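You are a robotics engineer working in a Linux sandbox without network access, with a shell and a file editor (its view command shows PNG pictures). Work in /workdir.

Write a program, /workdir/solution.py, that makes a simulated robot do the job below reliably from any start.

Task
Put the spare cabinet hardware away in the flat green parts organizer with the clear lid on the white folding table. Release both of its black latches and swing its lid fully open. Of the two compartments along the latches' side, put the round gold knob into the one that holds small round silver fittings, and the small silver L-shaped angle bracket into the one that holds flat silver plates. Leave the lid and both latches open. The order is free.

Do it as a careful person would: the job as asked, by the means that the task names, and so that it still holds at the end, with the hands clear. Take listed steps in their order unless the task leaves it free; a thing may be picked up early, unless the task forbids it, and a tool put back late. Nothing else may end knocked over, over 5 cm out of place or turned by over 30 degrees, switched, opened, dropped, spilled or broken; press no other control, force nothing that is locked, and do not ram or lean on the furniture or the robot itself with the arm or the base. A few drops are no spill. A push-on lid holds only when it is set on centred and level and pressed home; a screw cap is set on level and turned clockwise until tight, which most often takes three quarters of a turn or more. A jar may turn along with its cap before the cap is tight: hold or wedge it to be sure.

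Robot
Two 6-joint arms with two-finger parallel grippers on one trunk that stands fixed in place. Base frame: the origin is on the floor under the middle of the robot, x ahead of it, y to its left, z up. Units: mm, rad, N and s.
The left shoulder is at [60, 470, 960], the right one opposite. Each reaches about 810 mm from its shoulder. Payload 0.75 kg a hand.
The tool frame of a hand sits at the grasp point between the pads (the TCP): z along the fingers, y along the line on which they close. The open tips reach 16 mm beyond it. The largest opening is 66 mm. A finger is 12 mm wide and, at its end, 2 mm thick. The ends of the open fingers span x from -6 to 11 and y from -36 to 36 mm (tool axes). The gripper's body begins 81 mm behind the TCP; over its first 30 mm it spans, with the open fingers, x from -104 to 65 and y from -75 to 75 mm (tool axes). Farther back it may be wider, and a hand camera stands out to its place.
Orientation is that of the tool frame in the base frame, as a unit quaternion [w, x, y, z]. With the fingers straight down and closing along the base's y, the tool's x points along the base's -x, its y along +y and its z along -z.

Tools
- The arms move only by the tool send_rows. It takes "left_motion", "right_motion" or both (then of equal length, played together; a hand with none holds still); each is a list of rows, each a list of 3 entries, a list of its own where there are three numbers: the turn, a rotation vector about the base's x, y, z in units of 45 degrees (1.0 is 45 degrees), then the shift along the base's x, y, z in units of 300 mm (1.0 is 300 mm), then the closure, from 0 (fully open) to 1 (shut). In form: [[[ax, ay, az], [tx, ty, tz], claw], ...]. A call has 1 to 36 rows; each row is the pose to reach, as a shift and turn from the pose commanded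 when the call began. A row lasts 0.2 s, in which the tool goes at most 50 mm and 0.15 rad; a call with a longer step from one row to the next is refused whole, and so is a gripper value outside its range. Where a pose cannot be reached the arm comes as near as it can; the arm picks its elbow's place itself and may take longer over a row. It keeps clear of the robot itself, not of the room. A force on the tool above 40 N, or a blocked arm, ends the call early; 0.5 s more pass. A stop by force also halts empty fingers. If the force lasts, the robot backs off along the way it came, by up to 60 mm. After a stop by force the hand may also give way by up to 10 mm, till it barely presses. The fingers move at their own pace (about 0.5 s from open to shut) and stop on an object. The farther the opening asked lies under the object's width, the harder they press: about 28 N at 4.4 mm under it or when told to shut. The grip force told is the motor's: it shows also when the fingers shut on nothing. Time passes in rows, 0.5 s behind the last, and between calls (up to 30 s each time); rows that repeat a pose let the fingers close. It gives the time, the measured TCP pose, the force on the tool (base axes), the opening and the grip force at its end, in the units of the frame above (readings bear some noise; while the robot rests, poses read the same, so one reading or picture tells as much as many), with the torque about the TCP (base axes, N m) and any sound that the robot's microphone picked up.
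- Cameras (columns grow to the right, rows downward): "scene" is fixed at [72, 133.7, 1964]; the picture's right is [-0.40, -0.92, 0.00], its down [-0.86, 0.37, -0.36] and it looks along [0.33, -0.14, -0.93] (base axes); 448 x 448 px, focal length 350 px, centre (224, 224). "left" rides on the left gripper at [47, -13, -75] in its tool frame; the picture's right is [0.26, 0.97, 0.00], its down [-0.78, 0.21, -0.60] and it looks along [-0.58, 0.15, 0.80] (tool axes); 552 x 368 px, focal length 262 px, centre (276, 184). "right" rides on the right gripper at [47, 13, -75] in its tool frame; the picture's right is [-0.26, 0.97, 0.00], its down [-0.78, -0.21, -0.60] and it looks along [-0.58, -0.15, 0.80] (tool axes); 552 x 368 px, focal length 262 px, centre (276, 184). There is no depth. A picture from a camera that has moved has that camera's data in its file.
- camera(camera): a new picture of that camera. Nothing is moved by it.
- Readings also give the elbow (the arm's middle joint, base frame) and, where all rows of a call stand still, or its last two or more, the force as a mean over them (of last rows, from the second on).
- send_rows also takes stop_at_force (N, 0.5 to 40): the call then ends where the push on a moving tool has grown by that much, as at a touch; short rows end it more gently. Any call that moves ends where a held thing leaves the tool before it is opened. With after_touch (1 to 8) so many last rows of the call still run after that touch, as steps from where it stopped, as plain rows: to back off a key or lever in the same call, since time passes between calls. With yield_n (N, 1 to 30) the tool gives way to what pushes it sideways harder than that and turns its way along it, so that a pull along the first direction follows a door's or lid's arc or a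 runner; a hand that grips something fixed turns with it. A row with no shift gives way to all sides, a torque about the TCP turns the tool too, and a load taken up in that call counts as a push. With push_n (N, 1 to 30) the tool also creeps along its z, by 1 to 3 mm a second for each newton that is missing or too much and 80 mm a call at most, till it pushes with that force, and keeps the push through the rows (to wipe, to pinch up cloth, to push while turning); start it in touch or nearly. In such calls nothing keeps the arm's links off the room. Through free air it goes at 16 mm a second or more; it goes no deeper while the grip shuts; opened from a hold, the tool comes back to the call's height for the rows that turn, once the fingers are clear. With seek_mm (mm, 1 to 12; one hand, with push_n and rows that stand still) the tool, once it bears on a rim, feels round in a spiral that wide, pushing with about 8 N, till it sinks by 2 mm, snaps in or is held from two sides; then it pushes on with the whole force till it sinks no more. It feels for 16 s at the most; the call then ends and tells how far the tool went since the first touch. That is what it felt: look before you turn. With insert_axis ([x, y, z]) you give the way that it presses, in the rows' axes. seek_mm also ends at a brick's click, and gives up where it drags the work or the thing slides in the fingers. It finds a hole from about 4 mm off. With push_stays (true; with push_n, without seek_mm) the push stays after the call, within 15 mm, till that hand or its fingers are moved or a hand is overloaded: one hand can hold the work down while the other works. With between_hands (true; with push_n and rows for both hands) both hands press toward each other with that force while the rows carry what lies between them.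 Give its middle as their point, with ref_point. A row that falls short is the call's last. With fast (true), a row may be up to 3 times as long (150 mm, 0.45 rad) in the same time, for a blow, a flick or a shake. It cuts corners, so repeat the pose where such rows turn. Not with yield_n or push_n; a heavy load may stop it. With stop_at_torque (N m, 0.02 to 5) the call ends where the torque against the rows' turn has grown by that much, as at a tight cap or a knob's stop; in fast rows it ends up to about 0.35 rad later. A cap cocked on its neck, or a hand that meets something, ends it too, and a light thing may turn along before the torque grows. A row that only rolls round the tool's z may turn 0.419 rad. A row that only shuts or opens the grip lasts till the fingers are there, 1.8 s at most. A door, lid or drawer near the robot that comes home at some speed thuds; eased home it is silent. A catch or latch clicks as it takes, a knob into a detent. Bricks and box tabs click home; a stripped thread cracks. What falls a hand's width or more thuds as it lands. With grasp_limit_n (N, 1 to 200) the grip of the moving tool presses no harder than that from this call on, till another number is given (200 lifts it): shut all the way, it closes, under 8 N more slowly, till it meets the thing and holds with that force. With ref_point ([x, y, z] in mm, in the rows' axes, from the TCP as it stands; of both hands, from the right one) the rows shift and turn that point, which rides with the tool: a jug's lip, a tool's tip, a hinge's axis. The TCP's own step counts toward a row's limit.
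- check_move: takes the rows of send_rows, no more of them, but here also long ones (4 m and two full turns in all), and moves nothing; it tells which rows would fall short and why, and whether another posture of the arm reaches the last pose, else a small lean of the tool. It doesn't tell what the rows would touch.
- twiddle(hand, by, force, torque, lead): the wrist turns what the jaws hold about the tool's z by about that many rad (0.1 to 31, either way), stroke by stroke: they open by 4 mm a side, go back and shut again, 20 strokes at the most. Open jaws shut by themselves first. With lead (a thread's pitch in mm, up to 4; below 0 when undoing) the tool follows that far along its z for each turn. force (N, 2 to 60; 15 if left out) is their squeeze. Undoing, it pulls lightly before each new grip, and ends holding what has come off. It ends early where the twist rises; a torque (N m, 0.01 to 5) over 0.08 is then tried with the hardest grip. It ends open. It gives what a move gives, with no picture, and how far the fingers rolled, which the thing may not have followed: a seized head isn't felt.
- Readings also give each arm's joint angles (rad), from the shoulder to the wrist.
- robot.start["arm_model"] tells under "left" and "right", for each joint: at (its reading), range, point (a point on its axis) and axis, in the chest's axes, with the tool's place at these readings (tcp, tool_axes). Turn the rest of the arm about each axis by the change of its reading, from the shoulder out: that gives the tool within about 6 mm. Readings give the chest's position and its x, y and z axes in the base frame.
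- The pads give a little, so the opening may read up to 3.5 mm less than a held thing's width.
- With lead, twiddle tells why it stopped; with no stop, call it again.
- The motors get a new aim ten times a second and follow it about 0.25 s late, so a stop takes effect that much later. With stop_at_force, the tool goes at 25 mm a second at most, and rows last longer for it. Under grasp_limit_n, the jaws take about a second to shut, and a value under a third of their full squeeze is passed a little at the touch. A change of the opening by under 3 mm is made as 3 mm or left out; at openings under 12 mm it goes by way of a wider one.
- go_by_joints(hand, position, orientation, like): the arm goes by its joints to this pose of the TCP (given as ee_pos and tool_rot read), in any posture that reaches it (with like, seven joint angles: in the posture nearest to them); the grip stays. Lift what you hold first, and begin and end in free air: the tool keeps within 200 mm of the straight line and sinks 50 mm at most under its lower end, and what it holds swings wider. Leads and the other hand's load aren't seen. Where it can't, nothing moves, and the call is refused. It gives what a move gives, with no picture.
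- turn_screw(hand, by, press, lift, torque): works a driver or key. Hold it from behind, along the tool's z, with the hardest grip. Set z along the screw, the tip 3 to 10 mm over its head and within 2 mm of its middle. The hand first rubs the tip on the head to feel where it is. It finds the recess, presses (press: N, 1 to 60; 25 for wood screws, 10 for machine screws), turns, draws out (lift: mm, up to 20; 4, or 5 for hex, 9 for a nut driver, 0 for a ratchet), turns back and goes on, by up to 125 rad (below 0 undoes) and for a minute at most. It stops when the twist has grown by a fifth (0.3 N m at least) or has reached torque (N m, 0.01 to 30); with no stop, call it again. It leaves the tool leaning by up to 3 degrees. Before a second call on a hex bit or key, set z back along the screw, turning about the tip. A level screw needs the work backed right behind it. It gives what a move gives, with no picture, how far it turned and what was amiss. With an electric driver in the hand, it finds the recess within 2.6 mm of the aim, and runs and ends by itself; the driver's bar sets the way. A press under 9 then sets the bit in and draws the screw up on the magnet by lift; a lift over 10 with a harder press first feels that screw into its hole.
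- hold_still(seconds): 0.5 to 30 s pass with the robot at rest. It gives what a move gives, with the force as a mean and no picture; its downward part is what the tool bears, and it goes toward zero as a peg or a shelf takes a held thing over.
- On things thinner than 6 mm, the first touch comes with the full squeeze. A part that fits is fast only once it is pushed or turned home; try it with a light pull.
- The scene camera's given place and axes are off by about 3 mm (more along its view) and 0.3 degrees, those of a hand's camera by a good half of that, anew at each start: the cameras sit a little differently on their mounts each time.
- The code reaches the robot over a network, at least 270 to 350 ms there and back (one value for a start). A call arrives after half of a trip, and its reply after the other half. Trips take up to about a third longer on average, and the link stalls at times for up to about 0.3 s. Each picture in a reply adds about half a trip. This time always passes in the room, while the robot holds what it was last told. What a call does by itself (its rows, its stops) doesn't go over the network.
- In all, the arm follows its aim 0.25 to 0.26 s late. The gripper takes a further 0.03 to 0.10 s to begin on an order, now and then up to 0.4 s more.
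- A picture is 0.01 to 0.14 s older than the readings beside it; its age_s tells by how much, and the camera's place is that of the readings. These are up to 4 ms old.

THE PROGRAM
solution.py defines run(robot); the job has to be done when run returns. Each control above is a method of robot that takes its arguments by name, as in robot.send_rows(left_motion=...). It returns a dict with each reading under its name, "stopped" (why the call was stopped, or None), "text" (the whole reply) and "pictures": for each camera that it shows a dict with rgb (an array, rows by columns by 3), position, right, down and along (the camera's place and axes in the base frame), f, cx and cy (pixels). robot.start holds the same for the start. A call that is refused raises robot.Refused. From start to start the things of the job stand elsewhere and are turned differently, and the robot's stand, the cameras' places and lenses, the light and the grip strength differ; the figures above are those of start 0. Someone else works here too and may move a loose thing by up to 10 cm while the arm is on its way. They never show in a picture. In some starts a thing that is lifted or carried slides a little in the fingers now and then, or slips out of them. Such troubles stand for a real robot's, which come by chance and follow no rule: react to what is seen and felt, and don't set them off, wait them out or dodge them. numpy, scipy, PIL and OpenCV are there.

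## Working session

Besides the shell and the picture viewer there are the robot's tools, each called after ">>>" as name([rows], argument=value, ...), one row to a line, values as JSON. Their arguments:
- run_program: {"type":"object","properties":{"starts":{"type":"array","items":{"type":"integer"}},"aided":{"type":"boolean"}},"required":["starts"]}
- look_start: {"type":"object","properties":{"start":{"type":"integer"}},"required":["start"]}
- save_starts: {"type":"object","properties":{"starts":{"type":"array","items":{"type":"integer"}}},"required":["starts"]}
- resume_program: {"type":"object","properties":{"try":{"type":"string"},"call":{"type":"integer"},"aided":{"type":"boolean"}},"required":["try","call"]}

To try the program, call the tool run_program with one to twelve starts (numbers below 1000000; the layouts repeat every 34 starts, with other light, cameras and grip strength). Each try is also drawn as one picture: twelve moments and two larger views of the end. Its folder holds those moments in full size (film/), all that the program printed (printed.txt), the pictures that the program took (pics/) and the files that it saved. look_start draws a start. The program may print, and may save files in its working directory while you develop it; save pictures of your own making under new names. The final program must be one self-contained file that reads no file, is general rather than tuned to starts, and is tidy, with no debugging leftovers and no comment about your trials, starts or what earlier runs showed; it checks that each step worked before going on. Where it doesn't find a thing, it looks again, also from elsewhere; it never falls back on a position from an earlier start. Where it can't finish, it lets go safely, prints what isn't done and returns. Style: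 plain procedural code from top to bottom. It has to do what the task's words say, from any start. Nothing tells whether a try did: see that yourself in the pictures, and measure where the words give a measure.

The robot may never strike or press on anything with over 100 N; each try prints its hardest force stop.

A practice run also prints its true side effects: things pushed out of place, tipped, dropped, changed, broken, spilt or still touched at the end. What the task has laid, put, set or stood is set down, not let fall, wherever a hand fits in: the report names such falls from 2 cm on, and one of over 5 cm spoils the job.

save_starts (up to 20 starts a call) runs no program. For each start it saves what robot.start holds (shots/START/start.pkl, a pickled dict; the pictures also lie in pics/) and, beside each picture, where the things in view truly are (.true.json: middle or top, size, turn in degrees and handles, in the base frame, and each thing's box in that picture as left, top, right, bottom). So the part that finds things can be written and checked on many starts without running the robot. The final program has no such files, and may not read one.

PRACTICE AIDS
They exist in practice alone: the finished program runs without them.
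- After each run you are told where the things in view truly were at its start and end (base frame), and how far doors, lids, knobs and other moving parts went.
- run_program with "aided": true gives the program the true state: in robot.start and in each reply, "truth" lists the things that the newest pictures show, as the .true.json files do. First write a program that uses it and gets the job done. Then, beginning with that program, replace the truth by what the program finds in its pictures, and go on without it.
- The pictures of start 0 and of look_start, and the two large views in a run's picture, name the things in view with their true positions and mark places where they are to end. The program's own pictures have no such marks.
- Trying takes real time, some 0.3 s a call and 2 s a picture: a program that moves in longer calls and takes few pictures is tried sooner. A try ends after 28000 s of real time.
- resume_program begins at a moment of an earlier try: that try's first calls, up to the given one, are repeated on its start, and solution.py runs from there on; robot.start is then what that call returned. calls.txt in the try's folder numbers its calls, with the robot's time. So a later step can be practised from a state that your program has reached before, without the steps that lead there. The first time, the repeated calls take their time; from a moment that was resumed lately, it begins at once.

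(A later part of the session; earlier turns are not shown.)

```bash
cd /workdir && cat src/1_core.py src/2_see.py
```

```text
"""Open the parts organizer and put the knob and the angle bracket away in it.

Lengths are in mm. The organizer's frame has its origin on the floor under the
middle of the shut lid, u pointing out of the latches' side, and v = Z x u.
"""
from contextlib import suppress
from types import SimpleNamespace

import cv2
import numpy as np
from scipy.sparse.csgraph import dijkstra
from scipy.spatial.transform import Rotation

X, Y, Z = np.eye(3)
HANDS = ("left", "right")
OTHER = {"left": "right", "right": "left"}
TABLE = 880.0
now = SimpleNamespace()


class Trouble(Exception):
    """A step could not be done."""


# ---------------------------------------------------------------- geometry

def unit(v):
    v = np.asarray(v, float)
    return v / np.linalg.norm(v, axis=-1, keepdims=True)


def norm(v):
    return np.linalg.norm(v, axis=-1)


def turn(axis, angle):
    """Rotation matrices about unit axes; both arguments broadcast."""
    vec = np.asarray(axis, float) * np.asarray(angle, float)[..., None]
    return Rotation.from_rotvec(vec.reshape(-1, 3)).as_matrix().reshape(vec.shape + (3,))


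def rotvec(R):
    return Rotation.from_matrix(R.reshape(-1, 3, 3)).as_rotvec().reshape(R.shape[:-1])


def apply(R, v):
    return np.einsum("...ij,...j->...i", R, v)


def inverse(R):
    return np.swapaxes(R, -1, -2)


def grid(*values):
    """Every combination of the values, as one flat array for each argument."""
    return [g.ravel() for g in np.meshgrid(*values, indexing="ij")]


def attitudes(most, step, rolls):
    """Tool orientations that lean up to `most` degrees from straight down."""
    found = []
    for tilt in np.radians(np.arange(0, most + 1, step)):
        count = max(1, int(2 * np.pi * np.sin(tilt) / np.radians(step)))
        heading, roll = grid(np.arange(count) * 2 * np.pi / count, np.arange(rolls) * 2 * np.pi / rolls)
        found.append(turn(apply(turn(Z, heading), X), tilt) @ turn(Z, roll) @ turn(Y, np.pi))
    return np.concatenate(found)


def tool_axes(heading, tilt):
    """Tool orientations whose fingers close along a level heading and lean about it."""
    way = apply(turn(Z, heading), X)
    return turn(way, tilt) @ np.stack([np.cross(way, -Z), way, 0 * way - Z], -1)


def tilt_of(R):
    return np.degrees(np.arccos(np.clip(-R[..., 2, 2], -1, 1)))


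def box(origin, axes, low, high, rounding=0):
    low, high = np.array(low, float), np.array(high, float)
    return origin + axes @ (low + high) / 2, axes, (high - low) / 2, rounding


def grown(boxes, margin):
    return [(centre, axes, half + margin, rounding + margin) for centre, axes, half, rounding in boxes]


def box_gap(points, boxes):
    """Signed distance from the points to the nearest box."""
    gap = np.full(points.shape[:-1], 1e3)
    for centre, axes, half, rounding in boxes:
        out = np.abs((points - centre) @ axes) - half + rounding
        gap = np.minimum(gap, norm(np.maximum(out, 0)) + np.minimum(out.max(-1), 0) - rounding)
    return gap


# ---------------------------------------------------------------- the arms

SHOULDER = {"left": np.array([60.0, 470, 960]), "right": np.array([60.0, -470, 960])}
JOINT_SIGN = {"left": np.array([-1, 1, 1, -1, 1, -1]), "right": np.ones(6)}
JOINT_LOW = np.array([-2.9, -1.7, 0.42, -2.9, 0.2, -2.95])
JOINT_HIGH = np.array([2.9, 1.17, 2.9, 2.9, 2.15, 2.95])
JOINT_SLACK = np.array([0.1, 0.03, 0.17, 0.1, 0.06, 0.1])
PARKED = {"left": np.array([0.5, -0.5, 1.6, 0, 1.9, 0]), "right": np.array([-0.5, -0.5, 1.6, 0, 1.9, 0])}
UPPER_ARM, CRANK, FOREARM, HAND = np.hypot(300, 60), np.arctan2(60, 300), 300.0, 200.0
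# A joint comes to rest SAG beyond its command, less PLAY in the way it last moved.
SAG = np.array([2, 13, 9, -4, -2, 3]) * 1e-3
PLAY = np.array([4, 18, 15, 4, 8, 6]) * 1e-3
# Spheres (x, y, z, radius) that fill one shut finger, and the rest of the hand.
FINGER = np.array([
    [2.5, 1, 11, 4], [-1, 3, 1, 5], [6, 3, 1, 5], [-3, 5, -10, 6.5], [8, 5, -10, 6.5],
    [-5, 7.5, -20, 8], [11, 7.5, -20, 8], [-6, 10, -33, 11], [14, 10, -33, 11],
    [-6, 12.5, -48, 13], [17, 12.5, -48, 13], [-1, 13, -68, 13], [13, 13, -68, 13]])
PALM = np.array(
    [[x, y, -89, 13] for x in (-9, 22) for y in range(-64, 65, 16)]
    + [[x, y, -122, 24] for x in (-88, -66, -42) for y in (-6, 6)]
    + [[-4, -12, -118, 28], [-4, 12, -118, 28], [35, 0, -100, 20], [48, 13, -76, 20],
       [0, 0, -155, 36], [0, 0, -180, 36], [0, 0, -205, 38]], float)
FINGERS = 2 * len(FINGER)
TIP = np.array([2.5, 0, 15])


def forward(hand, q):
    """Tool position, tool orientation and elbow, as the motors tell them."""
    q = np.asarray(q, float)
    waist = turn(Z, q[..., 0])
    elbow = SHOULDER[hand] + UPPER_ARM * (waist @ turn(Y, q[..., 1] + CRANK))[..., 2]
    fore = waist @ turn(Y, q[..., 1] + q[..., 2] - np.pi / 2)
    R = fore @ turn(X, q[..., 3]) @ turn(Y, q[..., 4]) @ turn(X, q[..., 5]) @ turn(Y, np.pi / 2)
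    return elbow + FOREARM * fore[..., 0] + HAND * R[..., 2], R, elbow


def true_pose(hand, q):
    """Tool pose corrected by what the hand's camera has shown of the arm's error."""
    p, R, _ = forward(hand, q + now.bias[hand])
    return p + now.offset[hand], R


def solve(hand, p, R, slack=0.0):
    """Joint angles that put the tool at true poses; NaN where there are none.

    Plans keep away from the joints' ends, so that there is slack for corrections.
    """
    w = p - now.offset[hand] - HAND * R[..., 2] - SHOULDER[hand]
    cosine = (norm(w) ** 2 - UPPER_ARM ** 2 - FOREARM ** 2) / (2 * UPPER_ARM * FOREARM)
    bend = np.arccos(np.clip(cosine, -1, 1))
    waist = np.arctan2(w[..., 1], w[..., 0])
    lean = (np.arctan2(norm(w[..., :2]), w[..., 2])
            - np.arctan2(FOREARM * np.sin(bend), UPPER_ARM + FOREARM * np.cos(bend)))
    M = inverse(turn(Z, waist) @ turn(Y, lean + bend - np.pi / 2)) @ R @ turn(Y, -np.pi / 2)
    q = np.stack([waist, lean - CRANK, bend + CRANK, np.arctan2(M[..., 1, 0], -M[..., 2, 0]),
                  np.arccos(np.clip(M[..., 0, 0], -1, 1)), np.arctan2(M[..., 0, 1], M[..., 0, 2])], -1)
    q -= now.bias[hand]
    return np.where(within_limits(q, slack)[..., None], q, np.nan)


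def within_limits(q, slack=0.0):
    return np.all((q > JOINT_LOW - slack * JOINT_SLACK) & (q < JOINT_HIGH + slack * JOINT_SLACK), -1)


def continuous(q):
    """Whether paths of joint angles (..., step, joint) are complete and have no jumps."""
    return np.all(np.abs(np.diff(q, axis=-2)) < 0.9, (-1, -2))


def joints(hand):
    return np.delete(np.array(now.reading[hand + "_joint angles"]), 2) * JOINT_SIGN[hand]


def pose(hand):
    return true_pose(hand, joints(hand))


def width(hand):
    return now.reading[hand + "_width"]


def hand_spheres(hand, opening):
    finger = FINGER + [0, opening / 2, 0, 0]
    palm = PALM * [1, 1 if hand == "right" else -1, 1, 1]
    load = [[0, 0, 14, 24]] if now.loaded[hand] else np.zeros((0, 4))
    return np.concatenate([finger, finger * [1, -1, 1, 1], palm, load])


def body(hand, q, opening):
    """Centres and radii of spheres that fill the hand and the arm."""
    p, R = true_pose(hand, q)
    elbow, wrist = forward(hand, q)[2][..., None, :], (p - HAND * R[..., 2])[..., None, :]
    own, along = hand_spheres(hand, opening), np.linspace(0, 1, 8)[1:, None]
    centres = [p[..., None, :] + own[:, :3] @ inverse(R), wrist + along * (elbow - wrist),
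               elbow + along[:5] * (SHOULDER[hand] - elbow)]
    return np.concatenate(centres, -2), np.concatenate([own[:, 3], np.full(12, 36.0)])


def room_gap(hand, q, opening, boxes, first=0):
    """Clearance between boxes and the arm, from its sphere number `first` on."""
    centres, radii = body(hand, q, opening)
    return (box_gap(centres[..., first:, :], boxes) - radii[first:]).min(-1)


def arm_gap(hand, q, opening, other):
    """Clearance between the arm and the spheres of the other one."""
    centres, radii = body(hand, q, opening)
    square = (centres ** 2).sum(-1)[..., None] + (other[0] ** 2).sum(-1) - 2 * centres @ other[0].T
    return (np.sqrt(np.maximum(square, 0)) - radii[:, None] - other[1]).min((-1, -2))


def other_arm(hand):
    return body(OTHER[hand], joints(OTHER[hand]), width(OTHER[hand]))


# ---------------------------------------------------------------- moving

def send(hand, path, claw=None, **options):
    """Command the joint angles of `path`, in as many rows as they need."""
    claw = now.claw[hand] if claw is None else claw
    now.claw[hand] = claw
    steps, last = [], now.aim[hand]
    for q in path:
        p, R, _ = forward(hand, np.linspace(last, q, 9))
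        size = max(norm(np.diff(p, axis=0)).max() / 46, norm(rotvec(R[1:] @ inverse(R[:-1]))).max() / 0.14)
        steps += list(np.linspace(last, q, int(8 * size) + 2)[1:])
        last = q
    for i in range(0, len(steps), 36):
        p0, R0, _ = forward(hand, now.aim[hand])
        p, R, _ = forward(hand, steps[i:i + 36])
        rows = [[(a / (np.pi / 4)).tolist(), (b / 300).tolist(), float(claw)]
                for a, b in zip(rotvec(R @ R0.T), p - p0)]
        now.reading = now.robot.send_rows(**{hand + "_motion": rows}, **options)
        now.aim[hand] = steps[i:i + 36][-1]
        if now.reading["stopped"]:
            now.aim[hand], now.adrift[hand] = joints(hand) - SAG, True
            if "left the tool" in now.reading["stopped"]:
                now.loaded[hand] = None
            return False
    return True


def nudge(hand, shift=0 * Z, spin=0 * Z, rows=1, claw=None, **options):
    """Shift and turn the command, wherever a push has left it, and move the fingers along with it."""
    count = max(rows, int(max(norm(shift) / 40, norm(spin) / 0.12)) + 1)
    claws = np.linspace(now.claw[hand], now.claw[hand] if claw is None else claw, count + 1)
    motion = [[(k / count * spin / (np.pi / 4)).tolist(), (k / count * shift / 300).tolist(), float(claws[k])]
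              for k in range(1, count + 1)]
    now.reading = now.robot.send_rows(**{hand + "_motion": motion}, **options)
    now.claw[hand], now.adrift[hand] = claws[-1], True
    return not now.reading["stopped"]


def grip(hand, opening, **options):
    """Move the fingers alone."""
    send(hand, [now.aim[hand]] * 3, 1 - opening / 66, **options)


def pressing(force):
    """Options that keep the tool pushing down."""
    return dict(push_n=force, push_stays=True, insert_axis=[0, 0, -1])


def follow(hand, path, claw=None):
    """Move through those joint angles of a path that exist, leading each joint by its play."""
    last = joints(hand)
    lead, led = now.aim[hand] - last, []
    for q in path[np.isfinite(path[:, 0])]:
        moves = np.abs(q - last) > 0.002
        lead = np.where(moves, np.sign(q - last) * PLAY - SAG, lead)
        last = np.where(moves, q, last)
        led.append(q + lead)
    return send(hand, led, claw)


def settle(hand, q, tolerance=1.5):
    """Take out what is left between the joints and their goal."""
    for _ in range(2):
        if norm(forward(hand, q)[0] - forward(hand, joints(hand))[0]) < tolerance:
            break
        error, lead = q - joints(hand), now.aim[hand] - joints(hand) + SAG
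        taut = np.sign(error) * lead > 0.4 * PLAY
        step = np.where(taut, error, error + np.sign(error) * 0.8 * PLAY - lead)
        send(hand, [now.aim[hand] + np.where(np.abs(error) < 0.0015, 0, step)])


def anchor(hand):
    """In free air, make the command known again after a stop or a push has shifted it."""
    if now.adrift[hand]:
        q = np.clip(joints(hand) - SAG, JOINT_LOW, JOINT_HIGH)
        p, R, _ = forward(hand, q)
        now.reading = now.robot.go_by_joints(
            hand=hand, position=p.tolist(), orientation=np.roll(Rotation.from_matrix(R).as_quat(), 1).tolist(),
            like=np.insert(q * JOINT_SIGN[hand], 2, 0).tolist())
        now.aim[hand], now.adrift[hand] = q, False


def straight(hand, p, R):
    """Joint angles along a straight line from where the tool is, as far as they exist."""
    p0, R0 = pose(hand)
    vec = np.zeros(3) if R is None else rotvec(R @ R0.T)
    count = int(max(norm(p - p0) / 25, norm(vec) / 0.1)) + 1
    share = np.linspace(0, 1, count + 1)[1:]
    path = solve(hand, p0 + share[:, None] * (p - p0), turn(vec, share) @ R0, 1)
    return path[np.isfinite(path[:, 0])]


def path_gap(hand, a, b, opening, boxes, count):
    """Least clearance on straight moves of the joints from a to b."""
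    q = np.moveaxis(np.linspace(*np.broadcast_arrays(a, b), count), 0, -2)
    return np.minimum(room_gap(hand, q, opening, boxes), arm_gap(hand, q, opening, other_arm(hand)) - 15).min(-1)


def path_cost(hand, a, b):
    q = np.moveaxis(np.linspace(*np.broadcast_arrays(a, b), 6), 0, -2)
    p = true_pose(hand, q)[0]
    risk = bool(now.loaded[hand]) * (np.maximum(p[..., 2] - 1020, 0) / 40 + np.maximum(now.edge - p[..., 0], 0) / 10)
    return (norm(np.diff(p, axis=-2)) * (1 + risk[..., 1:])).sum(-1) + 120 * norm(b - a)


def shortest_way(hand, nodes, neighbours, opening, boxes):
    """The cheapest clear way from the first of some postures to the second over the others, or None."""
    need = np.minimum(path_gap(hand, nodes, nodes, opening, boxes, 1) - 4, 22)
    apart = norm((nodes[:, None] - nodes) * [3, 3, 2, 1, 1, 0.5])
    near = np.argsort(np.argsort(apart)) <= neighbours
    near[:2] = True
    i, j = np.nonzero(np.triu(near | near.T, 1))
    cost, clear = np.zeros(near.shape), np.zeros(near.shape, bool)
    cost[i, j] = path_cost(hand, nodes[i], nodes[j]) + 20 + 15 * (44 - need[i] - need[j])
    while True:
        following, way = dijkstra(cost, False, 1, True)[1], [0]
        if following[0] < 0:
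            return None
        while way[-1] != 1:
            way.append(following[way[-1]])
        legs = np.sort([way[:-1], way[1:]], 0)
        for a, b in legs.T[~clear[tuple(legs)]]:
            gap = path_gap(hand, nodes[a], nodes[b], opening, boxes, int(12 * apart[a, b]) + 4)
            clear[a, b] = gap > min(need[a], need[b])
            cost[a, b] *= clear[a, b]
        if clear[tuple(legs)].all():
            return nodes[way]


def route(hand, goal, opening, boxes):
    """Joint angles of a short way to the goal that keeps clear of the boxes and the other arm."""
    if not np.isfinite(goal).all():
        raise Trouble(f"the {hand} arm can't reach its goal")
    ends, random = np.array([joints(hand), goal]), np.random.default_rng(0)
    searches = (0, 0, 26), (250, 0.9, 26), (350, 1.8, 26), (500, 2.5, 26), (500, 1.5, 16), (700, 3, 16)
    for count, scatter, least in searches:
        via = ends[0] + np.clip(random.uniform(-0.3, 1.3, (4 * count + 1, 1)), 0, 1) * (ends[1] - ends[0])
        via += random.normal(size=via.shape) * random.uniform(0, scatter, (len(via), 1)) * [.3, .4, .4, .3, .4, .3]
        via = np.vstack([PARKED[hand], via[within_limits(via)]])
        via = via[path_gap(hand, via, via, opening, boxes, 1) > least][:count]
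        way = shortest_way(hand, np.vstack([ends, via]), 8, opening, boxes)
        if way is not None:
            return shortest_way(hand, np.vstack([ends, way[1:-1]]), len(way), opening, boxes)
< truncated lines 355-390 >
..., :2] - [480, 0]) < [200, 500], -1)
    colours = sample(logs, pixels[on_table if on_table.sum() > 200 else clear])
    level, unclipped = np.percentile(colours.mean(-1), 85), colours[colours.max(-1) < np.log(270)]
    white = np.median(unclipped[unclipped.mean(-1) >= min(level - 0.17, np.percentile(unclipped.mean(-1), 95))], 0)
    logs -= white - white.mean() + level
    logs[picture["rgb"].min(-1) > 249] = 0
    view.light, view.warm = logs.mean(-1), logs[..., 0] - logs[..., 2]
    view.green = logs[..., 1] - (logs[..., 0] + logs[..., 2]) / 2
    return view


def look(camera):
    return view_of(camera, now.robot.camera(camera=camera)["pictures"][camera])


def project(view, points):
    local = (points - view.eye) @ view.axes
    return view.centre + view.f * local[..., :2] / np.maximum(local[..., 2:], 1)


def rays(view, pixels):
    flat = (np.asarray(pixels, float) - view.centre) / view.f
    return unit(np.concatenate([flat, np.ones_like(flat[..., :1])], -1) @ view.axes.T)


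def on_level(view, pixels, z):
    ray = rays(view, pixels)
    return view.eye + ray * (z - view.eye[2]) / np.minimum(ray[..., 2:], -1e-3)


def sample(image, pixels):
    flat = np.clip(pixels.reshape(-1, 2), -5, 5000).astype(np.float32)
    padded = np.resize(flat, (len(flat) // 1000 + 1, 1000, 2))
    values = cv2.remap(image, padded, None, cv2.INTER_LINEAR, borderMode=cv2.BORDER_REPLICATE)
    return values.reshape((-1,) + image.shape[2:])[:len(flat)].reshape(pixels.shape[:-1] + image.shape[2:])


def in_sight(view, points):
    """Whether points are in the picture and not behind an arm."""
    pixels = project(view, points)
    return np.all((pixels > 2) & (pixels < view.size - 3), -1) & (sample(view.clear, pixels) > 0.5)


def ray_depths(view, pixels, boxes):
    """How far the pixels' rays go to each of the boxes; inf where they miss."""
    ray, depths = rays(view, pixels), []
    for centre, axes, half, _ in boxes:
        ends = (np.array([-half, half])[:, None] - (view.eye - centre) @ axes) / (ray @ axes + 1e-12)
        near, far = ends.min(0).max(-1), ends.max(0).min(-1)
        depths.append(np.where((near < far) & (far > 0), near, np.inf))
    return np.stack(depths, -1)


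# ---------------------------------------------------------------- finding things by colour and shape

# For light, green and warm: the tint rises from nothing to full, stays, and falls off again.
TINTS = {
    "case": [(-1.1, -0.8, -0.3, -0.15), (0.008, 0.025, 0.09, 0.14), (-0.14, -0.08, 0.06, 0.12)],
    "cup": [(-9, -8, -0.5, -0.3), (0.05, 0.1, 0.3, 0.4), (-0.25, -0.15, 0.15, 0.25)],
    "brown": [(-1.6, -1.2, -0.2, 0), (-0.16, -0.12, -0.035, -0.015), (0.1, 0.2, 0.5, 0.6)],
    "black": [(-9, -8, -0.8, -0.55), (-0.15, -0.08, 0.05, 0.1), (-0.3, -0.2, 0.1, 0.2)],
    "gold": [(-9, -8, 8, 9), (0.05, 0.1, 0.3, 0.4), (0.15, 0.4, 8, 9)],
    "steel": [(-1.2, -0.8, 8, 9), (-0.06, -0.03, 0.015, 0.03), (-0.3, -0.2, -0.06, -0.025)],
    "white": [(-0.45, -0.3, 8, 9), (-0.04, -0.025, 0.02, 0.03), (-0.07, -0.04, 0.08, 0.14)]}


def tint(view, name):
    """How much each pixel looks like the named colour, from 0 to 1."""
    channels = view.light, cv2.GaussianBlur(view.green, (0, 0), 0.9), cv2.GaussianBlur(view.warm, (0, 0), 0.9)
    return np.prod([np.interp(c, steps, [0, 1, 1, 0]) for c, steps in zip(channels, TINTS[name])], 0).astype(np.float32)


def block(low, high):
    return np.stack(grid(*zip(low, high)), -1).astype(float)


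def drum(axis, middle, radius, half):
    """Corner points of a cylinder along a coordinate axis (0, 1 or 2)."""
    angle, end = grid(np.arange(12) * np.pi / 6, [-half, half])
    return np.roll(np.stack([end, radius * np.cos(angle), radius * np.sin(angle)], -1), axis, -1) + middle


def placed(points, spot):
    """Points of a thing that stands at spot (x, y, z, yaw)."""
    return points @ turn(Z, spot[3]).T + spot[:3]


def match(view, layers, shape, spot):
    """Area in square mm that speaks for the shape at the spot, less the area that speaks against it."""
    parts = [project(view, placed(points, spot)) for _, _, points in shape]
    low = np.maximum(np.floor(np.concatenate(parts).min(0)), 0).astype(int)
    high = np.minimum(np.ceil(np.concatenate(parts).max(0)) + 1, view.size).astype(int)
    if np.any(high <= low):
        return 0.0
    labels = np.zeros((high - low)[::-1], np.uint8)
    for k, pixels in enumerate(parts):
        cv2.fillConvexPoly(labels, cv2.convexHull(np.int32(8 * (pixels - low))), k + 1, shift=3)
    total = np.take_along_axis(layers[:, low[1]:high[1], low[0]:high[0]], labels[None], 0).sum()
    return total * (norm(placed(shape[-1][2], spot).mean(0) - view.eye) / view.f) ** 2


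def locate(views, shape, allowed, turns, peaks, level=TABLE, scatter=0):
    """Best spot for a shape, and its match.

    A shape lists convex parts (tint, weight, corners), painted in this order. The first one
    is a halo in which the thing's main tint counts against it. The search starts
    at the tint's peaks, scattered round them for a thin shape.
    """
    name, extent = shape[0][0], np.ptp(shape[0][2][:, :2], axis=0).min()
    spots, fields = [], []
    starts = np.random.default_rng(0).uniform(-scatter, scatter, (turns, 2))
    for view in views:
        tints = {part[0]: tint(view, part[0]) for part in shape}
        layers = [weight * (tints[part] - (0.35 if weight > 0 else 0)) for part, weight, _ in shape]
        fields.append(np.stack([0 * view.clear] + layers) * view.clear)
        x, y = np.meshgrid(np.arange(200, 720, 4.0), np.arange(-720, 720, 4.0))
        points = np.stack([x, y, 0 * x + level + shape[-1][2][:, 2].mean()], -1)
        seen = sample(tints[name], project(view, points)) * in_sight(view, points) * allowed(points)
        heat = cv2.GaussianBlur(seen, (0, 0), extent / 24) - 0.7 * cv2.GaussianBlur(seen, (0, 0), extent / 8)
        for _ in range(peaks):
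            here = points.reshape(-1, 3)[heat.argmax()]
            spots += [[*(here[:2] + starts[k]), level, 2 * np.pi * k / turns] for k in range(turns)]
            heat[norm(points - here) < extent / 2] = -1

    def value(spot):
        if not allowed(spot[:3]):
            return -1e6
        return sum(match(view, layers, shape, spot) for view, layers in zip(views, fields))

    found = [(value(spot), spot) for spot in np.array(spots)]
    for keep, scale in ((48, 1), (16, 0.5), (8, 0.25), (4, 0.1), (2, 0.04)):
        found = sorted(found, key=lambda pair: -pair[0])[:keep]
        steps = scale * np.diag([extent / 7, extent / 7, 0, 0.3])[[0, 1, 3]]
        for step in np.tile(np.vstack([steps, -steps]), (3, 1)):
            found = [max(pair, (value(pair[1] + step), pair[1] + step), key=lambda pair: pair[0]) for pair in found]
    return max(found, key=lambda pair: pair[0])[::-1]


ORGANIZER = [("case", -0.7, block([-185, -145, 0], [185, 145, 95])),
             ("case", 1, block([-158, -118, 0], [158, 118, 95]))]
DRIVER = [("brown", -0.3, block([-75, -50, 185], [75, 50, 197])), ("black", 0.5, block([-50, -37, 0], [60, 37, 40])),
          ("brown", 0.5, block([-42, -30, 45], [52, 30, 56])), ("brown", 0, block([-25, -17, 56], [30, 17, 165])),
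          ("black", 1, drum(0, [-56, 0, 191], 29, 8)), ("brown", -1, drum(0, [50, 0, 191], 28, 14)),
          ("brown", 1, drum(0, [-6, 0, 191], 31, 41))]
CUP = [("cup", -0.5, block([-70, -70, 0], [70, 70, 110])),
       ("cup", 1, np.concatenate([block([-42, -42, 0], [42, 42, 0]), block([-52, -52, 110], [52, 52, 110])]))]
KNOB = [("gold", -1, drum(2, [0, 0, 14], 32, 14)), ("gold", -0.2, drum(2, [0, 0, 14], 20, 14)),
        ("gold", 1, drum(2, [0, 0, 3], 10, 3)), ("gold", 1, drum(2, [0, 0, 21], 15, 5))]
BRACKET = [("steel", -0.7, block([-32, -27, 0], [32, 27, 40])), ("steel", 1, block([-20, -15, 0], [20, 15, 2])),
           ("black", 4, drum(2, [10, -7, 2], 2.2, 0)), ("black", 4, drum(2, [10, 7, 2], 2.2, 0)),
           ("steel", 1, block([-20, -15, 0], [-18, 15, 40]))]
TIPPED = [("steel", -0.7, block([-33, -31, 0], [31, 33, 30])),
          ("steel", 0.3, block([-21, -20, 0], [-17, 20, 30])), ("steel", 0.3, block([-20, -21, 0], [20, -17, 30])),
          ("steel", 4, block([-20, -20.5, 28], [20, -17.5, 30])),
          ("steel", 4, block([-20.5, -20, 28], [-17.5, 20, 30]))]
TENT = [("steel", -0.7, block([-27, -38, 0], [27, 38, 32]))] + [
    ("steel", 1, np.vstack([block([-15, 0, 29], [15, 0, 27]), block([-15, y, 0], [15, y, 2])])) for y in (-28, 28)]


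# ---------------------------------------------------------------- fitting the organizer to edges

BLACK, TAB, CASE, RIDGE = range(4)


def box_edges(shape, spacing, inset=0.0):
    """Points along the edges of a box, and the edges' directions."""
    centre, axes, half, _ = shape
    points, ways = [], []
    for k in range(2 if inset else 3):
        end = half[k] - max(inset, min(1.5, half[k]))
        along, a, b = grid(np.linspace(-end, end, int(2 * end / spacing) + 1), [-1, 1], [-1, 1])
        local = np.roll(np.stack([along, a * half[(k + 1) % 3], b * half[(k + 2) % 3]], -1), k, -1)
        points.append(centre + local @ axes.T)
        ways.append(np.tile(axes[:, k], (len(along), 1)))
    return np.concatenate(points), np.concatenate(ways)


def outline(view, parts, ridges=()):
    """Visible points on the outlines of (kind, box) parts and on ridge lines, with outward image normals."""
    found = [box_edges(shape, 7, 28) if kind == CASE else box_edges(shape, 3) for kind, shape in parts]
    found += [(np.linspace(a, b, 36), np.tile(unit(b - a), (36, 1))) for a, b in ridges]
    kinds = np.array([kind for kind, _ in parts] + [RIDGE] * len(ridges))
    kind = np.repeat(kinds, [len(points) for points, _ in found])
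    points, ways = (np.concatenate(part) for part in zip(*found))
    pixels = project(view, points)
    normal = unit(project(view, points + ways) - pixels + 1e-9)[:, ::-1] * [1, -1]
    boxes = [shape for _, shape in parts]
    seen = []
    for sign in (-1, 1):
        depths = ray_depths(view, pixels + 0.5 * sign * normal, boxes)
        seen.append(np.where(np.isfinite(depths.min(-1)), kinds[depths.argmin(-1)], -1))
    inner, outer = seen[0] == kind, seen[1] == kind
    keep = ((inner != outer) | (kind == RIDGE)) & in_sight(view, points)
    keep &= ray_depths(view, pixels, boxes).min(-1) > norm(points - view.eye) - 3
    normal[outer] *= -1
    return SimpleNamespace(points=points[keep], normal=normal[keep], kind=kind[keep])


def contrast(view, marks, pixels, blur):
    """How well the picture shows each mark's edge at pixels (..., mark, 2); about 1 for a clear one."""
    channels = {BLACK: -view.light / 0.35, TAB: view.green / 0.035, CASE: view.green / 0.025,
                RIDGE: (view.light + 3 * view.green) / 0.12}
    value = np.zeros(pixels.shape[:-1], np.float32)
    for kind in np.unique(marks.kind):
        image, mine = cv2.GaussianBlur(channels[kind], (0, 0), blur), marks.kind == kind
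        here, step = pixels[..., mine, :], (0.6 + 1.3 * blur) * marks.normal[mine]
        if kind == RIDGE:
            step = step + 2 * view.f / norm(marks.points[mine] - view.eye)[:, None] * marks.normal[mine]
        inner, outer = sample(image, here - step), sample(image, here + step)
        edge = sample(image, here) - np.maximum(inner, outer) if kind == RIDGE else inner - outer
        if kind == BLACK:
            # Before a dark background, a faint step either way counts.
            faint = np.minimum(2.3 * np.abs(edge), 0.8)
            edge = np.where(np.minimum(inner, outer) > 2.15, np.maximum(edge, faint), edge)
        value[..., mine] = edge
    return value


def support(view, marks, points, blur=1.0):
    """Mean edge support for the marks when they lie at points (..., mark, 3)."""
    pixels = project(view, points)
    inside = np.all((pixels > 0) & (pixels < view.size - 1), -1)
    return (np.clip(contrast(view, marks, pixels, blur), -0.3, 1) * inside).sum(-1) / max(len(marks.kind), 10)


def moved(points, pivot, motion):
    """Points turned about the pivot by motion[:3] and shifted by motion[3:]; motions may be stacked."""
    R = Rotation.from_rotvec(motion[..., :3]).as_matrix()
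    return (points - pivot) @ inverse(R) + (pivot + motion[..., None, 3:])


def displaced(view, pivot, motion):
    """The view from which the model looks as it would after the motion."""
    R = Rotation.from_rotvec(motion[:3]).as_matrix()
    other = SimpleNamespace(**vars(view))
    other.eye, other.axes = pivot + R.T @ (view.eye - pivot - motion[3:]), R.T @ view.axes
    return other


def refine(view, model, pivot, motions, shares):
    """Pull the model onto the nearest edges. Returns the motions' shares and their edge support."""
    for span in (6.0, 3.5, 2.0, 2.0):
        marks = outline(displaced(view, pivot, shares @ motions), *model)
        if len(marks.kind) < 12:
            return shares, 0.0
        steps = np.arange(-span, span + 0.1, 0.25)
        start = project(view, moved(marks.points, pivot, shares @ motions))
        profile = contrast(view, marks, start + steps[:, None, None] * marks.normal, 0.9)
        best = (profile * np.exp(-0.5 * (steps[:, None] / (1.5 * span)) ** 2)).argmax(0)
        trust = np.clip(profile.max(0), 0, 1) ** 2 * (np.abs(steps[best]) < span - 0.1)
        goal = start + steps[best, None] * marks.normal
        for _ in range(5):
            trial = shares @ motions + np.vstack([np.zeros(6), 1e-3 * motions])
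            miss = ((project(view, moved(marks.points, pivot, trial)) - goal) * marks.normal).sum(-1)
            slope = (miss[1:] - miss[0]) / 1e-3
            weight = 0.3 * trust / (1 + (miss[0] / (0.3 * span)) ** 2) ** 2
            shares = shares - np.linalg.solve((slope * weight) @ slope.T + np.eye(len(shares)),
                                              (slope * weight) @ miss[0] + shares)
    return shares, support(view, marks, moved(marks.points, pivot, shares @ motions))


def align(view, model, pivot, motions):
    """Shares of some likely motions about the pivot that lay the model on the picture's edges."""
    marks, count = outline(view, *model), len(motions)
    if len(marks.kind) < 12:
        return np.zeros(count), 0.0
    every = len(marks.kind) // 150 + 1
    marks = SimpleNamespace(**{name: value[::every] for name, value in vars(marks).items()})
    random = np.random.default_rng(0)
    tries = random.normal(size=(6000, count)) * random.uniform(0.4, 1.5, (6000, 1))
    tries = tries @ motions @ np.linalg.pinv(motions)
    for blur, jitter in ((4.0, 0.25), (2.5, 0.12), (1.5, 0)):
        value = support(view, marks, moved(marks.points, pivot, tries @ motions), blur) - 0.002 * norm(tries) ** 2
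        tries = tries[np.argsort(-value)[:60]]
        if jitter:
            tries = np.concatenate([tries, np.repeat(tries, 40, 0) + jitter * random.normal(size=(2400, count))])
    return max((refine(view, model, pivot, motions, tries[k]) for k in (0, 3, 12)), key=lambda fit: fit[1])
```

```bash
cd /workdir && cat src/3_plan.py src/4_act.py src/5_look.py
```

```text
# ---------------------------------------------------------------- the organizer and its neighbours

LID_TOP, RIM, FLOOR = 975.0, 951.2, 884.0
LID_HINGE, LATCH_HINGE = np.array([-161.0, 0, 954]), np.array([157.7, 0, 925])
LATCH_V, LATCH_LIP = 65.0, 144.5


def at(u, v, z):
    """Base coordinates of points given in the organizer's frame."""
    return now.origin + np.stack(np.broadcast_arrays(u, v, z), -1) @ now.axes.T


def lid_is_shut():
    return now.lid < 12


def lid_frame(angle):
    """Origin and axes that carry the shut lid's coordinates to where it is at this angle."""
    R = turn(-Y, np.radians(angle))
    return at(*(LID_HINGE - R @ LID_HINGE)), now.axes @ R


def lid_boxes(angle):
    frame = lid_frame(angle)
    return [box(*frame, [-163, -120, 953], [156, 120, LID_TOP], 4), box(*frame, [153, -30, 959.7], [169.6, 30, 962.5])]


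def case_boxes():
    return [box(now.origin, now.axes, [-166, -121, TABLE], [153, 121, RIM])]


def wall_boxes():
    """The open case's four outer walls and its two dividers."""
    sides = [([-166, -121], [-150, 121]), ([146, -121], [153, 121]), ([-166, -121], [153, -111]),
             ([-166, 111], [153, 121]), ([-6, -121], [3, 121]), ([-166, -3], [153, 3])]
    return [box(now.origin, now.axes, low + [TABLE], high + [RIM]) for low, high in sides]


def latch_frame(side, angle):
    """Origin and axes of a latch at this angle; shut, they are the organizer's own but for v."""
    R = turn(Y, np.radians(angle))
    return at(*(LATCH_HINGE - R @ LATCH_HINGE + side * LATCH_V * Y)), now.axes @ R


def latch_boxes(side, angle):
    frame = latch_frame(side, angle)
    return [box(*frame, [156, -19.8, 922], [160.3, 19.8, 978]),
            box(*frame, [LATCH_LIP, -19.8, 975], [160.3, 19.8, 978]),
            box(*frame, [160.3, -13.6, 972.8], [171.3, 13.6, 978])]


def organizer_model(latch):
    """The parts and divider lines by which the organizer is known in pictures."""
    parts = [(BLACK, shape) for side in latch for shape in latch_boxes(side, latch[side])]
    parts += [(TAB, lid_boxes(now.lid)[1]),
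              (CASE, box(now.origin, now.axes, [-155.4, -116.8, TABLE], [151.5, 116.8, RIM]))]
    return parts, [(at(-135, 0, 946), at(135, 0, 946)), (at(-1.7, -105, 946), at(-1.7, 105, 946))]


def frame_of(spot):
    return np.array([spot[0], spot[1], 0]), turn(Z, spot[3])


def neighbour_boxes(litter=0):
    """The table, with a layer of small things as thick as `litter`, and the tall things on it.

    The crowded back corners, behind the driver and the cup, and the pile of packs there are kept out of as a whole.
    """
    found = [box(np.zeros(3), np.eye(3), [now.edge - 10, -2000, TABLE - 200], [2000, 2000, TABLE + litter])]
    if now.driver is not None:
        frame = frame_of(now.driver)
        found += [box(*frame, [-67, -32, 1038], [92, 32, 1103], 24), box(*frame, [92, -6, 1064], [144, 6, 1078]),
                  box(*frame, [-54, -40, TABLE], [64, 40, 940]), box(*frame, [-32, -21, 925], [36, 21, 1060], 12),
                  box(frame[0], np.eye(3), [126, -400, TABLE], [500, -140, 1135], 20)]
    if now.cup is not None:
        frame = frame_of(now.cup)
        found += [box(*frame, [-64, -64, TABLE], [64, 64, 992]),
                  box(frame[0], np.eye(3), [262, -5, TABLE], [560, 250, 1060], 20),
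                  box(frame[0], np.eye(3), [65, -132, TABLE - 10], [305, -35, 933], 10)]
    return found


def organizer_boxes():
    return case_boxes() + latch_boxes(-1, now.latch[-1]) + latch_boxes(1, now.latch[1]) + lid_boxes(now.lid)


def obstacles(level):
    """What is in the way of fingers that reach down to the table, the case's floor or the shut lid."""
    own = {TABLE: organizer_boxes(), FLOOR: wall_boxes() + organizer_boxes()[1:], LID_TOP: []}
    return own[level] + neighbour_boxes()[1:]


def all_boxes():
    """What a travelling arm keeps clear of; an open lid may have sunk back a little."""
    return neighbour_boxes() + organizer_boxes() + (lid_boxes(now.lid - 5) if now.lid > 80 else [])


def strain(q):
    """Cost of a posture: a nearly straight arm reads large false forces."""
    return 40 * np.maximum(0.85 - q[..., 2], 0)


def variety(misses, count):
    """Random costs, so that a step that has missed is planned differently the next time."""
    return 15 * misses * now.random.random(count)


def on_tip(point, R):
    """Tool position that puts the lowest corner of the shut fingertips at a point."""
    sink = 4.5 * np.abs(R[..., 2, 0]) + 2 * np.abs(R[..., 2, 1])
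    return point - apply(R, TIP) + sink[..., None] * Z


def plan_of(hand, cost, p, R, **more):
    """A plan whose tool poses are kept in the organizer's frame, so that they follow it."""
    return SimpleNamespace(hand=hand, cost=cost, p=(p - now.origin) @ now.axes, R=now.axes.T @ R, **more)


def path_of(plan, shift=0 * Z):
    return solve(plan.hand, at(*(plan.p + shift).T), now.axes @ plan.R, 1)


def supposing(question, **state):
    """The answer to a question about a state other than the present one."""
    kept = {name: getattr(now, name) for name in state}
    vars(now).update(state)
    try:
        return question()
    finally:
        vars(now).update(kept)


def first_that(cost, test, most=3000):
    """Index of the cheapest candidate that passes a test, which takes indices in batches."""
    order = np.argsort(cost)[:min(most, np.isfinite(cost).sum())]
    for i in range(0, len(order), 60):
        passed = order[i:i + 60][test(order[i:i + 60])]
        if len(passed):
            return passed[0]
    return None


def best_of(plans):
    return min((plan for plan in plans if plan is not None), key=lambda plan: plan.cost, default=None)


def travel(hand, goal, claw=None):
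    """Take the arm through free air to joint angles, unless it loses its load on the way.

    Where it is stopped, it goes back, and then gives everything a wider berth.
    """
    loaded = now.loaded[hand]
    for berth in (0, 15, 30):
        anchor(hand)
        opening = width(hand) if claw is None else max(width(hand), 66 * (1 - claw))
        way = route(hand, goal, opening, grown(all_boxes(), berth))
        path = np.concatenate([way[:1]] + [np.linspace(a, b, 4)[1:] for a, b in zip(way, way[1:])])
        if follow(hand, path[1:], claw) or loaded is not now.loaded[hand]:
            return
        tell(hand, 'travel stopped')
        anchor(hand)
        follow(hand, path[max(np.argmin(norm(path - joints(hand))) - 1, 0)::-1][:2])
    raise Trouble(f"the {hand} arm is stopped on its way")


def reach(hand, p, R=None, claw=None, exact=False):
    """Move the tool in a straight line."""
    path = straight(hand, p, R)
    if len(path) and follow(hand, path, claw) and exact:
        settle(hand, path[-1])


def plan_stroke(points, boxes, spare):
    """A hand and the joint angles that lead its shut fingertips through some points, or None."""
    R = attitudes(50, 10, 12)[:, None]
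    for hand in sorted(HANDS, key=lambda hand: norm(points[0] - SHOULDER[hand])):
        q = solve(hand, on_tip(points, R), R)
        cost = np.where(continuous(q), tilt_of(R[:, 0]) + strain(q).max(1), np.inf)
        k = first_that(cost, lambda i: room_gap(hand, q[i], 0, boxes).min(1) > spare)
        if k is not None:
            return SimpleNamespace(hand=hand, path=q[k], cost=cost[k])
    return None


def rise(hand, height):
    """Lift the tool off what it touches; after a push its command lies deep."""
    level = pose(hand)[0][2] + height
    for _ in range(3):
        lack = level - pose(hand)[0][2]
        if lack <= 0.4 * height:
            break
        nudge(hand, (lack + 10) * Z)
    anchor(hand)


def plan_view(hand, target, distance, toward=-Z, between=False, extra=None):
    """Joint angles from which the hand's camera sees a point above its open fingers, or between them."""
    place, axes = mount(hand)
    ray = axes @ unit([0, 0.25 if between else -0.36, 1])
    R = attitudes(80, 10, 18)
    gaze = apply(R, ray)
    q = solve(hand, target - distance * gaze - apply(R, place), R)
    cost = np.degrees(np.arccos(np.clip(gaze @ toward, -1, 1))) ** 2 / 40 + 12 * norm(q - joints(hand)) + strain(q)
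    if extra is not None:
        cost = cost + extra(R)
    cost[np.isnan(cost)] = np.inf
    line = target - np.linspace(45, distance, 12)[:, None] * gaze[:, None]
    k = first_that(cost, lambda i: (room_gap(hand, q[i], 66, all_boxes()) > 28)
                   & (arm_gap(hand, q[i], 66, other_arm(hand)) > 40) & (box_gap(line[i], all_boxes()).min(1) > 8))
    return None if k is None else q[k]


def park(hand):
    """Take the arm out of the scene camera's way."""
    if norm(joints(hand) - PARKED[hand]) > 0.15:
        travel(hand, PARKED[hand])


def shift_organizer(x, y, yaw):
    now.origin, now.axes = now.origin + [x, y, 0], turn(Z, yaw) @ now.axes


def organizer_motions(pivot):
    return np.array([[0, 0, 0, *X], [0, 0, 0, *Y], [*Z, *np.cross(Z, pivot - now.origin)]])


def fit_from_above(view, doubt):
    """Edge support, origin and axes of the organizer in a scene picture; its pose is known to `doubt` mm."""
    sizes, pivot = doubt * np.array([1, 1, 0.005]), at(0, 0, RIM)
    motions = np.vstack([sizes[:, None] * organizer_motions(pivot), [0, 0, 0, *(4 * unit(pivot - view.eye))]])
    shares, quality = align(view, organizer_model(now.latch), pivot, motions)
    note('above', quality, shares)
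    x, y, yaw = shares[:3] * sizes
    return quality, now.origin + [x, y, 0], turn(Z, yaw) @ now.axes


def adopt(fits, least):
    """Take the best of some fits as the organizer's pose, if it is good enough."""
    quality, origin, axes = max(fits, key=lambda fit: fit[0])
    if quality > least:
        now.origin, now.axes = origin, axes
    return quality > least


def sight_from_above(view, doubt, least):
    """Correct the organizer's pose by a scene picture, searching wider while the fit is poor."""
    fits = []
    for wider in (doubt, 20, 45):
        fits.append(fit_from_above(view, wider))
        if fits[-1][0] > 0.7:
            break
    return adopt(fits, least)


def sight(hand, doubt, latches=None):
    """Correct the arm's error, and the organizer's pose, by the hand's camera. Returns the view, or None.

    The model is tried with each of the given pairs of latch angles, and with an open latch brushed back.
    """
    picture = now.robot.camera(camera=hand)["pictures"][hand]
    (p, R), (shifted, turned) = pose(hand), true_pose(hand, joints(hand) + 1e-4 * np.eye(6))
    arm = np.array([.004, .004, .004, .012, .012, .012, 1.5, 1.5, 1.5])
    if not now.calibrated[hand]:
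        arm = np.array([.01, .01, .01, .04, .04, .04, 6, 6, 4])
    sizes = np.concatenate([arm, doubt * np.array([1, 1, 0.005])])
    motions = np.vstack([np.hstack([rotvec(turned @ R.T), shifted - p]) / -1e-4, -np.eye(6)[3:], organizer_motions(p)])
    view = view_of(hand, picture)
    brushed = [{**now.latch, side: now.latch[side] - back}
               for side in (-1, 1) for back in (15, 30) if now.latch[side] > 40]
    fits = []
    for guesses in (latches or [now.latch], brushed):
        if all(quality < 0.6 for _, quality in fits):
            fits += [align(view, organizer_model(latch), p, sizes[:, None] * motions) for latch in guesses]
    shares, quality = max(fits, key=lambda fit: fit[1])
    note('sight', hand, [f[1] for f in fits], shares)
    if quality < 0.54:
        return None
    change = shares * sizes
    now.bias[hand], now.offset[hand] = now.bias[hand] + change[:6], now.offset[hand] + change[6:9]
    now.calibrated[hand] = True
    shift_organizer(*change[9:])
    return view_of(hand, picture)


def latch_angle(view, side, expected):
    """How far a latch is open, by its edges and by whether its hook still covers the shut lid."""
    hook = at(*grid(np.arange(146, 153.0), side * LATCH_V + np.arange(-15, 16.0), [LID_TOP + 2]))
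    hook = hook[in_sight(view, hook)]
    if len(hook) < 30:
        return None
    angles, values = np.arange(60, -1, -5.0), []
    if lid_is_shut():
        lid_like = view.light + 5 * cv2.GaussianBlur(view.green, (0, 0), 1)
        lid = at(*grid(np.arange(116, 138.0, 2), side * LATCH_V + np.arange(-44, 45.0, 2), [LID_TOP]))
        lid = np.median(sample(lid_like, project(view, np.vstack([lid[in_sight(view, lid)], hook[:1]]))))
        covered = np.mean(sample(lid_like, project(view, hook)) < lid - 0.4) > 0.55
        angles = angles[(angles <= 10) == covered]
    case = [(CASE, shape) for shape in case_boxes() + lid_boxes(now.lid)[:1]]
    shifts = at(*grid(np.arange(-2, 2.1, 0.8), np.arange(-3, 3.1, 0.75), [0])) - now.origin
    for angle in angles:
        marks = outline(view, [(BLACK, shape) for shape in latch_boxes(side, angle)] + case)
        marks = SimpleNamespace(**{name: value[marks.kind == BLACK] for name, value in vars(marks).items()})
        values.append(support(view, marks, marks.points + shifts[:, None]).max() if len(marks.kind) > 8 else -1)
    note('angles', side, np.round(values, 2).tolist())
    return angles[np.argmax(values - 0.005 * np.abs(angles - expected))]


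def off_organizer(points):
    return box_gap(points * [1, 1, 0] + [0, 0, 900], case_boxes()) > 5


def find_organizer(view):
    """Find the shut organizer anywhere in a scene picture."""
    spot, area = locate([view], ORGANIZER, lambda points: points[..., 0] > 0, 12, 1)
    fits = [supposing(lambda: fit_from_above(view, 10), origin=origin, axes=axes, lid=0)
            for origin, axes in (frame_of(spot), frame_of(spot + [0, 0, 0, np.pi]))]
    note('organizer', area, [f[0] for f in fits])
    return area > 15000 and adopt(fits, 0.5)


def track(doubt):
    """Find the organizer again from above, after it may have moved by `doubt` mm."""
    for hand in HANDS:
        park(hand)
    for _ in range(2):
        view = look("scene")
        if sight_from_above(view, doubt, 0.48):
            return view
        if find_organizer(view):
            now.lid = now.lid if lid_angle(view, np.arange(3.0)) is None else 0
            return view
    raise Trouble("the organizer isn't found")


def survey(view, beside):
    """Find the table's near edge and the tall things on it."""
    x, y = np.meshgrid(np.arange(150, 450, 2.0), np.arange(-400, 400, 5.0))
    points = np.stack([x, y, 0 * x + TABLE], -1)
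    seen = in_sight(view, points)
    white = (sample(tint(view, "white"), project(view, points)) * seen).sum(0) / (seen.sum(0) + 1)
    now.edge = x[0, np.argmax(white > 0.5 * np.median(white[-40:]))]
    spot, area = locate([view], DRIVER, off_organizer, 12, 3)
    now.driver = spot if area > 1000 else None
    spot, area = locate([view, beside], CUP, off_organizer, 3, 3)
    now.cup = spot if area > 2500 else None
```

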